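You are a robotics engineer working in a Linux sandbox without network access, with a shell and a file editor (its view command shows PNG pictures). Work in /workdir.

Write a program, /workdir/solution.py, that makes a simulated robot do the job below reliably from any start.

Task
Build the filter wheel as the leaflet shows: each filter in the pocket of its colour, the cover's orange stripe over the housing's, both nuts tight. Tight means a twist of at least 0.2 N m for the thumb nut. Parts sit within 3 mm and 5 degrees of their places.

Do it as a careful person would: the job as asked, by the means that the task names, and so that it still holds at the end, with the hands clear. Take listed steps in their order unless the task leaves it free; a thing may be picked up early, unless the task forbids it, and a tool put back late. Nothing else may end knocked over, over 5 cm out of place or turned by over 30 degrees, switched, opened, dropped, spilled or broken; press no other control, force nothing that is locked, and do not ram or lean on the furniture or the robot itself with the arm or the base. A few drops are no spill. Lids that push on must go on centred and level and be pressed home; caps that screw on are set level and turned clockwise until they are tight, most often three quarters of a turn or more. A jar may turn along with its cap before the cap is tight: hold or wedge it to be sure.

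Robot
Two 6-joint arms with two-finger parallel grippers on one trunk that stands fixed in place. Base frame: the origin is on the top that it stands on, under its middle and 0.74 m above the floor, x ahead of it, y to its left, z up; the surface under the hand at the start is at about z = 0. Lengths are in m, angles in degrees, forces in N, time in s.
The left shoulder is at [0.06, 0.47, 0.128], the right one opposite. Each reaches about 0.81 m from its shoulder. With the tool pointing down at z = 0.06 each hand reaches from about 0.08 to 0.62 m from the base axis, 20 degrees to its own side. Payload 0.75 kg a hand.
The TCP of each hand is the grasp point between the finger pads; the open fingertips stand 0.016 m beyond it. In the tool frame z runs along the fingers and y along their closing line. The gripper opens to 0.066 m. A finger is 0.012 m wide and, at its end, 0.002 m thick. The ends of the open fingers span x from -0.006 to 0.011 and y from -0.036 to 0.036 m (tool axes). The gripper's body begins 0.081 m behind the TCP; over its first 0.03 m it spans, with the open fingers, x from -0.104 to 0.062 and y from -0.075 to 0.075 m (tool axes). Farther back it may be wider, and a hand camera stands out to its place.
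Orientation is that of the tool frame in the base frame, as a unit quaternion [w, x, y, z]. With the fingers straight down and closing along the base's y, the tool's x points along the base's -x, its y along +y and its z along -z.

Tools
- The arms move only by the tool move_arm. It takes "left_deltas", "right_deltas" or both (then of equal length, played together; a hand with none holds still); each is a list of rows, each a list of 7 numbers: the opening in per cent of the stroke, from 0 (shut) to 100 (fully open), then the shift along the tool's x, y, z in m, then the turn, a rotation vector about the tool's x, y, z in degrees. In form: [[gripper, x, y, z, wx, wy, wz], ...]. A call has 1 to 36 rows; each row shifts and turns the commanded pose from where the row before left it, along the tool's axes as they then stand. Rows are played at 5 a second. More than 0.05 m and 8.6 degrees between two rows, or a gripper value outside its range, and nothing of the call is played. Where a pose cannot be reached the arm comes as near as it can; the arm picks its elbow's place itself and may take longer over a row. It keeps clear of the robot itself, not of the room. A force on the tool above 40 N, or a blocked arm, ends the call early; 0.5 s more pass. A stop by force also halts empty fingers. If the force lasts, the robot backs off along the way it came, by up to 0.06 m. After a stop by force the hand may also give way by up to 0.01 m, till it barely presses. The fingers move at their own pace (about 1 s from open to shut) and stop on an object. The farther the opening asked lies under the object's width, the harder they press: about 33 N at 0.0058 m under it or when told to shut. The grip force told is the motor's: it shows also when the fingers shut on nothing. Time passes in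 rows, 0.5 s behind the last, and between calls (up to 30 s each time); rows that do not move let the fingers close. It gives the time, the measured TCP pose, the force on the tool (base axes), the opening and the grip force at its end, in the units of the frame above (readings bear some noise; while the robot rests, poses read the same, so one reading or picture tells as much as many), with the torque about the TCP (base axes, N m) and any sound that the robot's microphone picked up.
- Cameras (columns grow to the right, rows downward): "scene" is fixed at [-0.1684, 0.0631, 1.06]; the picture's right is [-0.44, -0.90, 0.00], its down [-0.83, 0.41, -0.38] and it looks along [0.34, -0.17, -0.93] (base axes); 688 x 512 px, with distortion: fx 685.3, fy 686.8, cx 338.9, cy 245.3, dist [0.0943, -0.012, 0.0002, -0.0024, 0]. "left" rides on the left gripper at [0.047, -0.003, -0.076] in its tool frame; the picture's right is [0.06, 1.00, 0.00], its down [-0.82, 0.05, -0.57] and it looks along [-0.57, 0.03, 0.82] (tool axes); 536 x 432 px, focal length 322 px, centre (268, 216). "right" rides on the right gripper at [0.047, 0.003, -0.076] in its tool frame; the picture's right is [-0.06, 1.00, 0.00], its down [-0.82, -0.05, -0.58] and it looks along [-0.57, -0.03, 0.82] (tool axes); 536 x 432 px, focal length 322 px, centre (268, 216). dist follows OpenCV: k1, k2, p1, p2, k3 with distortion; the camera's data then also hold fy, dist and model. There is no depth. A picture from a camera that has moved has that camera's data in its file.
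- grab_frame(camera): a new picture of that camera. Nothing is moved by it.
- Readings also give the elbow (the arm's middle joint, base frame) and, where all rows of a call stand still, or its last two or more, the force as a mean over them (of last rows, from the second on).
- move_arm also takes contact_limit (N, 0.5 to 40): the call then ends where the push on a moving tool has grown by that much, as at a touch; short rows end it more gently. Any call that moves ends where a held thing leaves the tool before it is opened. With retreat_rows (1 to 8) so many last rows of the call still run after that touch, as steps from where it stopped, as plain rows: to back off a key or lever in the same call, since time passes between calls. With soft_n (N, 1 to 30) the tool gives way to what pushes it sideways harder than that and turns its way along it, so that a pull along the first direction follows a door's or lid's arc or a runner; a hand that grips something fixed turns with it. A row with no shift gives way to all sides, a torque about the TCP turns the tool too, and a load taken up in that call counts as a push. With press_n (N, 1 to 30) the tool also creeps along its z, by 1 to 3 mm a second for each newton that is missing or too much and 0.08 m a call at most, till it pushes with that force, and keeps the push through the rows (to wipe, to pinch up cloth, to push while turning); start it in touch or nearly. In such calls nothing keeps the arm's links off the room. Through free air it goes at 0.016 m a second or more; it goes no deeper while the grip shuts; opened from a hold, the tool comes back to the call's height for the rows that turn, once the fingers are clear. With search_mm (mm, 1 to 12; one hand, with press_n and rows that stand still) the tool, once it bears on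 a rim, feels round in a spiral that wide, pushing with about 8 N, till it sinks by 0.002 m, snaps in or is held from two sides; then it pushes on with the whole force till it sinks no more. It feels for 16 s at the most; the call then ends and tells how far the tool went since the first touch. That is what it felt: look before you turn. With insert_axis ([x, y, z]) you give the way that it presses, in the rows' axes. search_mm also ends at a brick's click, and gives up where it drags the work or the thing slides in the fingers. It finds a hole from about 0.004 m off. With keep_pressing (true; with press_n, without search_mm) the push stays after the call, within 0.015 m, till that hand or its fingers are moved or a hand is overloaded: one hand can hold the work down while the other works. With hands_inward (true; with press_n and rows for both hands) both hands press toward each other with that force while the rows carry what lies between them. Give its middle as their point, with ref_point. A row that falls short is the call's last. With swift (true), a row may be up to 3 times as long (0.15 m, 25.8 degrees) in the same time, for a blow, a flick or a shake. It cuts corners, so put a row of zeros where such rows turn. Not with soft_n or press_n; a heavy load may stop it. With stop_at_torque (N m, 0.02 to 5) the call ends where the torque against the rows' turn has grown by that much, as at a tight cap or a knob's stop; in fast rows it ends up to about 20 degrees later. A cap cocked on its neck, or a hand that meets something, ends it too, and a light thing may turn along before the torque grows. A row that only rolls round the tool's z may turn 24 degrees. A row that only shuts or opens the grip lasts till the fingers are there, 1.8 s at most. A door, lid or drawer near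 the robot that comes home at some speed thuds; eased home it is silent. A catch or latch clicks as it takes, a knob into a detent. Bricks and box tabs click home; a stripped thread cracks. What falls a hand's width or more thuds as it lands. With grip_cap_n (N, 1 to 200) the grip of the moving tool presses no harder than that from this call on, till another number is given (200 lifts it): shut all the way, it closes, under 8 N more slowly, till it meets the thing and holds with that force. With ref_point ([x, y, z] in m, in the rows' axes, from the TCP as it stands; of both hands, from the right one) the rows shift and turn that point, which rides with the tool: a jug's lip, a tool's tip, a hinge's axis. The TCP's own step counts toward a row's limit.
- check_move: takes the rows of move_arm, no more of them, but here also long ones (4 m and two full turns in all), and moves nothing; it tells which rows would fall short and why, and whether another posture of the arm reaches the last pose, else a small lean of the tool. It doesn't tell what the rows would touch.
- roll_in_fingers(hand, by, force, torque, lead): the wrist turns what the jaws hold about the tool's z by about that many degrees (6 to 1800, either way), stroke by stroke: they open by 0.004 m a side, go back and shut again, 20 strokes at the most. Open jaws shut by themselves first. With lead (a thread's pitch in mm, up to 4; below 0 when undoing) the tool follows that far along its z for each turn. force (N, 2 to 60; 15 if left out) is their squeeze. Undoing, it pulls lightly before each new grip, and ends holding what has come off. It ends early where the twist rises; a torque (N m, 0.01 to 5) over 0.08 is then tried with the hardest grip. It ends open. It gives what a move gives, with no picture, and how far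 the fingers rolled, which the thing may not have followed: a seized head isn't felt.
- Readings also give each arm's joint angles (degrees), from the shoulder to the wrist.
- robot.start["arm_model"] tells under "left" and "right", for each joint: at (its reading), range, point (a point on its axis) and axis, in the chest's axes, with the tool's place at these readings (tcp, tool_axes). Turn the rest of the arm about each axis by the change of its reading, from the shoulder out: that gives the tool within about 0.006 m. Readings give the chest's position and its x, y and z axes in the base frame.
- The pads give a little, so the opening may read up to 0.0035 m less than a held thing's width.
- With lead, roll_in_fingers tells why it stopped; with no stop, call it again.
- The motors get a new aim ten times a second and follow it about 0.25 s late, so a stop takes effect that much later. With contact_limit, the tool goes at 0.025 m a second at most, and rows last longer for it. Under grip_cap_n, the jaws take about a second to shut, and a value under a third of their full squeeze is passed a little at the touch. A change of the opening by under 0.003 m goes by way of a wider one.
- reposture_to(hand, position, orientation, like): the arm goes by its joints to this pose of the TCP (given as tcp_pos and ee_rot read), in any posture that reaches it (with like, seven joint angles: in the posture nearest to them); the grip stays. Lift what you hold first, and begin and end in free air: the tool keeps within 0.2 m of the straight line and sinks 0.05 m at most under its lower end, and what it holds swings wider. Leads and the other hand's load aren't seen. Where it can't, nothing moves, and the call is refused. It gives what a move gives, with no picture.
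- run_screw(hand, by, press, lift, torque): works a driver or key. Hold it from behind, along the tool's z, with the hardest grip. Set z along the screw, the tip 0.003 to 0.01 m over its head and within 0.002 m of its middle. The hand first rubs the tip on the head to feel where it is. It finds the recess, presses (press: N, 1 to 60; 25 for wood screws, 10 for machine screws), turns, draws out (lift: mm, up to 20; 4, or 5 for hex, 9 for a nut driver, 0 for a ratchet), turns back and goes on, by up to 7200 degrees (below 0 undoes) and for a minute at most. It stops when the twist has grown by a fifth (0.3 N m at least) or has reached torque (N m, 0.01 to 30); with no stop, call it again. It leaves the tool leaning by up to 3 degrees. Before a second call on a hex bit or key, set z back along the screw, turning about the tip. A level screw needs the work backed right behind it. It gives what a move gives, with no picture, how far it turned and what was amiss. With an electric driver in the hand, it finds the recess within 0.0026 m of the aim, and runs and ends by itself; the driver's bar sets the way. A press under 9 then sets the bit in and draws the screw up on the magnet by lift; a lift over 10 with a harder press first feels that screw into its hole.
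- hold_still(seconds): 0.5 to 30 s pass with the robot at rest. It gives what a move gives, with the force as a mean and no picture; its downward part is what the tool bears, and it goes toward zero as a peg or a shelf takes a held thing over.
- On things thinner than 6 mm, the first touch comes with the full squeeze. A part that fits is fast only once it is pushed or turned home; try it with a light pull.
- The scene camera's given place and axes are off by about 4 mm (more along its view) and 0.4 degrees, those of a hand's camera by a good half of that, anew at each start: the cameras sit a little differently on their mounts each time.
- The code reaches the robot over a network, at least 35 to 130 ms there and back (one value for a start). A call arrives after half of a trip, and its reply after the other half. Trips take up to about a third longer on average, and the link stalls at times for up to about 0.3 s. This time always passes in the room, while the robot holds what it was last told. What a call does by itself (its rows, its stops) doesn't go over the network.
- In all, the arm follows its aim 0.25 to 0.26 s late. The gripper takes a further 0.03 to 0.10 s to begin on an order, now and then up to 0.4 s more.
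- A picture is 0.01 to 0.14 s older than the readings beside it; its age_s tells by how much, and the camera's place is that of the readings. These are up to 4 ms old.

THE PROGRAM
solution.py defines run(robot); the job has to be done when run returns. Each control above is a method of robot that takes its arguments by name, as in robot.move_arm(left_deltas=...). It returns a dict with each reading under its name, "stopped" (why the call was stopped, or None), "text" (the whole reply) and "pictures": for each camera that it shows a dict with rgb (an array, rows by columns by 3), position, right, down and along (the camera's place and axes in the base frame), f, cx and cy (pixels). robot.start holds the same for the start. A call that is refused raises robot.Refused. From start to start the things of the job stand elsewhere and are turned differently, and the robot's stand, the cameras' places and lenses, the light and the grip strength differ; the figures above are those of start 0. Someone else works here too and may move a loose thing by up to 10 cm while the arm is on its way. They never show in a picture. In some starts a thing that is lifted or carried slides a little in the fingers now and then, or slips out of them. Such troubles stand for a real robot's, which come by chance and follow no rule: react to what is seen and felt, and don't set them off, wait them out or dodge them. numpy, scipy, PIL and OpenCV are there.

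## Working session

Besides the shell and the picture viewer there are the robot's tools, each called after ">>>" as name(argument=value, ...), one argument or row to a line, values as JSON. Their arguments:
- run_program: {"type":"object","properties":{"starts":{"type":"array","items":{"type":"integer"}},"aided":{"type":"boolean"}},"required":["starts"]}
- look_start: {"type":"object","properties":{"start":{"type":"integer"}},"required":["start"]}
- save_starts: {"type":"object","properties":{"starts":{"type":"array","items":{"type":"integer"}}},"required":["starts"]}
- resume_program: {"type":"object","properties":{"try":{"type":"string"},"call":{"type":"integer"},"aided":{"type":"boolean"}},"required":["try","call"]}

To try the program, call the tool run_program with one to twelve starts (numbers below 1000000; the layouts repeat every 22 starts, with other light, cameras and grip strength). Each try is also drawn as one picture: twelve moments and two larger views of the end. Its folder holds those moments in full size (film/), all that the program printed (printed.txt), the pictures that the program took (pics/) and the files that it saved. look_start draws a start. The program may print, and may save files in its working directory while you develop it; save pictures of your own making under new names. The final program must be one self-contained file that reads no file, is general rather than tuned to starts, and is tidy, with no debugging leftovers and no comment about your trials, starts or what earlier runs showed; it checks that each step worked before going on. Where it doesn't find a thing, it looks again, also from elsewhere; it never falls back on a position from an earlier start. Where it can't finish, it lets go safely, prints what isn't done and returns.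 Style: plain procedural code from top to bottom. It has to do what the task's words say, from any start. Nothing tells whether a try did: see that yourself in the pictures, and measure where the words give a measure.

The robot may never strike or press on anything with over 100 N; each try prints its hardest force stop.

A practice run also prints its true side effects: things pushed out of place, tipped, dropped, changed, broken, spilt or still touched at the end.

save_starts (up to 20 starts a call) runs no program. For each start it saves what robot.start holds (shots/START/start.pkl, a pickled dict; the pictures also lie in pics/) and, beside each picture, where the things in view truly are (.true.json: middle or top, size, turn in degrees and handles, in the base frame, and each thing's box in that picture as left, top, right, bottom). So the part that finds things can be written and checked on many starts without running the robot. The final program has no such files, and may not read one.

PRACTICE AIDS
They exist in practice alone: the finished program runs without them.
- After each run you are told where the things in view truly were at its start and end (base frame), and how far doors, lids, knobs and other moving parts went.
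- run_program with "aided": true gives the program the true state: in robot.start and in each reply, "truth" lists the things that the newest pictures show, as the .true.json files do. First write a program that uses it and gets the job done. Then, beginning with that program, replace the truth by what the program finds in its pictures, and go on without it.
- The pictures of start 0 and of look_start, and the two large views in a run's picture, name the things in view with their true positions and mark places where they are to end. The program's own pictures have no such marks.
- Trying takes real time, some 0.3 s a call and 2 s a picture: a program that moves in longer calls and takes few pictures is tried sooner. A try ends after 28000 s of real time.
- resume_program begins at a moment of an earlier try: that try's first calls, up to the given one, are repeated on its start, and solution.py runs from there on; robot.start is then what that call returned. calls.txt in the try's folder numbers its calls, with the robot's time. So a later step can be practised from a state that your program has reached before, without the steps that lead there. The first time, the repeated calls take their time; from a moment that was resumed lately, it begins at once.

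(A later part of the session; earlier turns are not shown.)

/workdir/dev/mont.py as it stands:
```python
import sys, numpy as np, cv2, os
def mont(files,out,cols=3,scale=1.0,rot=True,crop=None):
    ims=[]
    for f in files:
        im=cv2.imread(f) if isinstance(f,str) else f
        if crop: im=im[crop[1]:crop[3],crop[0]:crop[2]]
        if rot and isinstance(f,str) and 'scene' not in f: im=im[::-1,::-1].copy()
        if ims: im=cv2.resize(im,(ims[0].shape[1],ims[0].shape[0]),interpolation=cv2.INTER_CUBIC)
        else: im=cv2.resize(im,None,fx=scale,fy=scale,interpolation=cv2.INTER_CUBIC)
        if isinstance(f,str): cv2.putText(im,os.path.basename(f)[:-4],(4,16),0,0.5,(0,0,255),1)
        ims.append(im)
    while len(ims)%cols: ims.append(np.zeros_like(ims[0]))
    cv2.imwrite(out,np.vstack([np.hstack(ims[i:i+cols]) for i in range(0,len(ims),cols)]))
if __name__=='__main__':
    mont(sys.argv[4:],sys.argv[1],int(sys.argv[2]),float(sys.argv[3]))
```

```bash
cd /workdir; python - <<'E'
import pickle,json,numpy as np
for s in range(22):
    st=pickle.load(open(f'shots/{s}/start.pkl','rb'))
    t=json.load(open(f'shots/{s}/pics/000_scene.true.json'))
    t=t if isinstance(t,list) else t.get('things',t)
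    print(s,' '.join(f"{e['name'].split()[0][:3]}({e['centre'][0]*1000:.0f},{e['centre'][1]*1000:.0f}"+(f",{e['yaw']:.0f})" if e['name'] in('filter disc','clear cover','leaflet') else ')') for e in t), 'L',np.round(np.array(st['left_tcp_pos'])*1000),'R',np.round(np.array(st['right_tcp_pos'])*1000))
print(st.keys()); print(st['arm_model']['left'])
E
```

```text
0 fil(290,213,-83) red(338,-104) yel(156,-155) gre(92,298) blu(73,-139) pur(87,173) cle(263,-341,157) thu(15,90) thu(145,182) lea(523,-57,-85) L [350.  40. 229.] R [ 288. -205.  285.]
1 fil(320,191,-100) red(127,-357) yel(320,-442) gre(246,323) blu(161,-208) pur(36,191) cle(326,-265,6) thu(168,5) thu(186,53) L [397. 469. 272.] R [ 299. -383.  278.]
2 fil(481,321,-55) red(98,-320) yel(218,-135) gre(252,182) blu(232,-384) pur(390,196) cle(366,-224,-163) thu(141,132) thu(334,199) lea(629,-38,-97) L [275.  89. 284.] R [ 299. -189.  295.]
3 fil(287,159,73) red(89,-326) yel(306,-196) gre(199,356) blu(120,-109) pur(65,141) cle(342,-356,-92) thu(85,47) thu(224,286) lea(571,-48,-92) L [276.  85. 282.] R [ 303. -182.  289.]
4 fil(215,210,-46) red(336,243) yel(104,37) gre(205,417) blu(182,-160) pur(247,355) cle(370,-203,-91) thu(379,360) thu(421,290) lea(621,154,-105) L [374. 252. 231.] R [344. -73. 230.]
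5 fil(379,121,93) red(114,-155) yel(111,-272) gre(164,207) blu(105,-353) pur(268,243) cle(364,-356,95) thu(166,83) thu(237,179) L [397. 470. 292.] R [ 339. -422.  298.]
6 fil(342,146,15) red(177,-364) yel(93,-72) gre(90,200) blu(354,-145) pur(473,259) cle(315,-316,-163) thu(155,316) thu(155,-66) lea(600,-69,-90) L [288.  23. 230.] R [ 329. -303.  290.]
7 fil(416,85,-76) red(87,-301) yel(159,-167) gre(297,205) blu(271,-421) pur(172,373) cle(323,-201,-67) thu(167,31) thu(387,273) lea(625,-25,-87) L [285.  45. 276.] R [ 280. -215.  305.]
8 fil(300,182,-122) red(236,-342) yel(55,-175) gre(20,99) blu(277,-272) pur(416,7) cle(401,-192,0) thu(82,18) thu(327,309) lea(619,66,-93) L [337. 102. 230.] R [ 308. -172.  231.]
9 fil(334,160,-162) red(188,-427) yel(134,-363) gre(195,214) blu(64,-186) pur(224,280) cle(323,-226,-29) thu(334,321) thu(278,287) lea(613,-43,-83) L [288.  16. 229.] R [ 371. -326.  255.]
10 fil(363,110,-155) red(381,-57) yel(174,-170) gre(250,339) blu(104,-290) pur(210,230) cle(339,-368,-41) thu(225,117) thu(132,9) lea(593,-68,-92) L [396. 469. 263.] R [ 376. -389.  268.]
11 fil(339,166,-142) red(36,-254) yel(127,-280) gre(344,365) blu(31,-197) pur(202,271) cle(306,-317,54) thu(64,172) thu(96,252) lea(555,-56,-94) L [289.   0. 229.] R [ 323. -265.  263.]
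12 fil(331,170,-76) red(149,-154) yel(150,-332) gre(402,293) blu(97,-102) pur(179,210) cle(318,-199,-171) thu(76,260) thu(162,298) lea(569,-58,-105) L [334. 112. 230.] R [ 322. -142.  231.]
13 fil(289,195,55) red(285,-335) yel(111,-204) gre(398,330) blu(94,-107) pur(245,-213) cle(368,-176,-1) thu(80,181) thu(162,255) lea(579,6,-95) L [337. 103. 230.] R [ 312. -164.  231.]
14 fil(224,220,-173) red(219,-368) yel(103,-340) gre(73,216) blu(198,-298) pur(375,247) cle(336,-229,6) thu(113,71) thu(46,147) lea(567,115,-100) L [395. 471. 256.] R [ 401. -348.  262.]
15 fil(340,188,112) red(107,-270) yel(226,-147) gre(178,181) blu(172,-295) pur(123,262) cle(374,-260,165) thu(105,-9) thu(109,68) lea(619,61,-88) L [348.  57. 229.] R [ 439. -383.  231.]
16 fil(104,236,-118) red(295,-198) yel(176,-244) gre(388,144) blu(214,-147) pur(360,374) cle(368,-371,136) thu(274,274) thu(205,404) lea(604,-13,-108) L [330. 123. 230.] R [ 341. -240.  261.]
17 fil(260,221,-114) red(76,-167) yel(267,-378) gre(294,361) blu(179,-366) pur(-3,200) cle(219,-180,-27) thu(343,405) thu(69,185) lea(564,-61,-72) L [351.  36. 229.] R [ 265. -324.  360.]
18 fil(312,162,30) red(251,-370) yel(330,-125) gre(161,226) blu(83,-58) pur(159,137) cle(384,-318,13) thu(303,300) thu(28,121) lea(587,16,-90) L [342.  85. 230.] R [ 313. -164.  231.]
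19 fil(318,177,-77) red(143,-96) yel(136,-336) gre(445,265) blu(172,-180) pur(384,-31) cle(377,-234,105) thu(304,331) thu(58,150) L [395. 470. 203.] R [ 290. -302.  343.]
20 fil(380,135,-18) red(121,-44) yel(110,-338) gre(229,279) blu(35,-192) pur(243,116) cle(370,-270,-56) thu(101,64) thu(171,81) lea(629,40,-99) L [288.  14. 229.] R [ 355. -361.  308.]
21 fil(69,219,63) red(291,-446) yel(101,-182) blu(193,-144) pur(417,312) cle(361,-302,32) thu(332,93) thu(285,227) lea(622,67,-87) L [348.  53. 229.] R [ 312. -165.  279.]
dict_keys(['stopped', 'text', 'clock', 'left_tcp_pos', 'left_ee_rot', 'left_force', 'left_torque', 'left_opening', 'left_finger_force', 'left_joint angles', 'left_elbow', 'right_tcp_pos', 'right_ee_rot', 'right_force', 'right_torque', 'right_opening', 'right_finger_force', 'right_joint angles', 'right_elbow', 'chest position', 'chest axes', 'pictures', 'arm_model'])
{'at': [55.29, 36.3, 0.0, 35.39, 0.11, 109.33, 55.0], 'range': [[-175.0, 175.0], [-104.0, 70.0], [0.0, 0.0], [2.0, 178.0], [-175.0, 175.0], [-105.0, 126.0], [-175.0, 175.0]], 'point': [[0.06, 0.47, -0.048], [0.06, 0.47, 0.0], [0.06, 0.47, 0.0], [0.1885, 0.2845, 0.2066], [0.2966, 0.1285, 0.2694], [0.3506, 0.0504, 0.3008], [0.3494, 0.0518, 0.1961]], 'axis': [[0.0, 0.0, -1.0], [0.8221, 0.5694, 0.0], [0.0, 0.0, 0.0], [0.8221, 0.5694, 0.0], [-0.5406, 0.7805, -0.3141], [0.8224, 0.5689, -0.0017], [0.0116, -0.0137, 0.9998]], 'slides': [False, False, False, False, False, False, False], 'tcp': [0.3484, 0.0531, 0.1011], 'tool_axes': [[-0.9999, 0.0048, 0.0108], [0.005, 0.9999, 0.0136], [-0.0108, 0.0137, -0.9998]]}
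```

```bash
cd /workdir; df -h . /tmp | tail -2; cat runs/007_start0/calls.txt | head -8; cat runs/007_start0/printed.txt | tail -12 | cut -c1-600; python - <<'E'
import pickle
st=pickle.load(open('shots/0/start.pkl','rb'));print(st['arm_model']['right']);print({k:v for k,v in st['pictures']['left'].items() if k!='rgb'});print({k:v for k,v in st['pictures']['scene'].items() if k!='rgb'})
E
python dev/mont.py view/a.png 6 0.48 $(for i in $(seq 0 21); do echo shots/$i/pics/000_scene.png; done)
```

```text
/dev/vda        252G  2.5G   79G   4% /
/dev/vda        252G  2.5G   79G   4% /
1 1.8 s reposture_to
2 3.6 s move_arm
3 3.6 s grab_frame
4 5.0 s hold_still
5 5.0 s grab_frame
6 7.7 s hold_still
7 7.8 s grab_frame
8 9.8 s move_arm
[171.  267.5  16.9] rque: [0.0, 0.0, 0.01]
right_opening: 0.0662
right_finger_force: 0.1
right_joint angles: [49.2, -0.2, 0.0, 79.4, 0.3, 101.6, 49.0]
right_elbow: [0.0976, -0.429, 0.4285]
left joints allow a turn about the tool's z of: [230.0, -110.0]
chest position: [-0.0001, 0.0001, 0.1279]
chest axes: [[1.0, 0.0, 0.0], [0.0, 1.0, 0.0], [0.0, 0.0, 1.0]]
stopped in row 10 (left hand): the force on the tool changed by as much as was asked; the commanded pose now lies on the row's line, as far along as the tool got
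l still 63.0 cmd [171. 268.  17.] err [-0.1  0.2  0. ] qerr [ 0.05  0.02 -0.02 -0.08  0.1   0.1 ] tau [ 0.03 -0.34 -0.8   0.01 -0.58  0.02]  
l  63.8 cmd [171. 268.  47.] err [-2.5  5.  -5. ] qerr [-0.01  0.56  0.68 -0.07  0.03  0.04] tau [ 0.    1.29  1.51 -0.08 -0.07 -0.04]  
l  64.6 cmd [171. 268.  37.] err [0.  0.6 3.2] qerr [-0.02 -0.54 -0.26 -0.07  0.9   0.03] tau [ 0.12 -0.93 -1.39  0.02 -0.09 -0.03]  
{'at': [49.31, -0.24, 0.0, 79.34, 0.01, 101.67, 49.06], 'range': [[-175.0, 175.0], [-104.0, 70.0], [0.0, 0.0], [2.0, 178.0], [-175.0, 175.0], [-105.0, 126.0], [-175.0, 175.0]], 'point': [[0.06, -0.47, -0.048], [0.06, -0.47, 0.0], [0.06, -0.47, 0.0], [0.098, -0.4258, 0.3003], [0.226, -0.2769, 0.3381], [0.2901, -0.2024, 0.357], [0.2891, -0.2035, 0.2523]], 'axis': [[0.0, 0.0, 1.0], [-0.7583, 0.6519, 0.0], [0.0, 0.0, 0.0], [-0.7583, 0.6519, 0.0], [0.6402, 0.7446, 0.189], [-0.7583, 0.6519, 0.0002], [-0.009, -0.0102, -0.9999]], 'slides': [False, False, False, False, False, False, False], 'tcp': [0.2883, -0.2045, 0.1573], 'tool_axes': [[-1.0, -0.0037, 0.0082], [-0.0037, 0.9999, -0.0102], [-0.0082, -0.0102, -0.9999]]}
{'position': array([0.3043, 0.0364, 0.305 ]), 'right': array([-0.0529,  0.9985,  0.0143]), 'down': array([0.8238, 0.0356, 0.5658]), 'along': array([ 0.5643,  0.0417, -0.8245]), 'f': 322.1, 'cx': 268.0, 'cy': 216.0, 'age_s': 0.105}
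{'position': array([-0.1684,  0.0631,  1.06  ]), 'right': array([-0.4447, -0.8957,  0.    ]), 'down': array([-0.83  ,  0.4121, -0.376 ]), 'along': array([ 0.3367, -0.1672, -0.9266]), 'f': 685.3, 'cx': 338.9, 'cy': 245.3, 'fy': 686.8, 'dist': array([ 0.0943, -0.012 ,  0.0002, -0.0024,  0.    ]), 'model': 'radial', 'age_s': 0.114}
```

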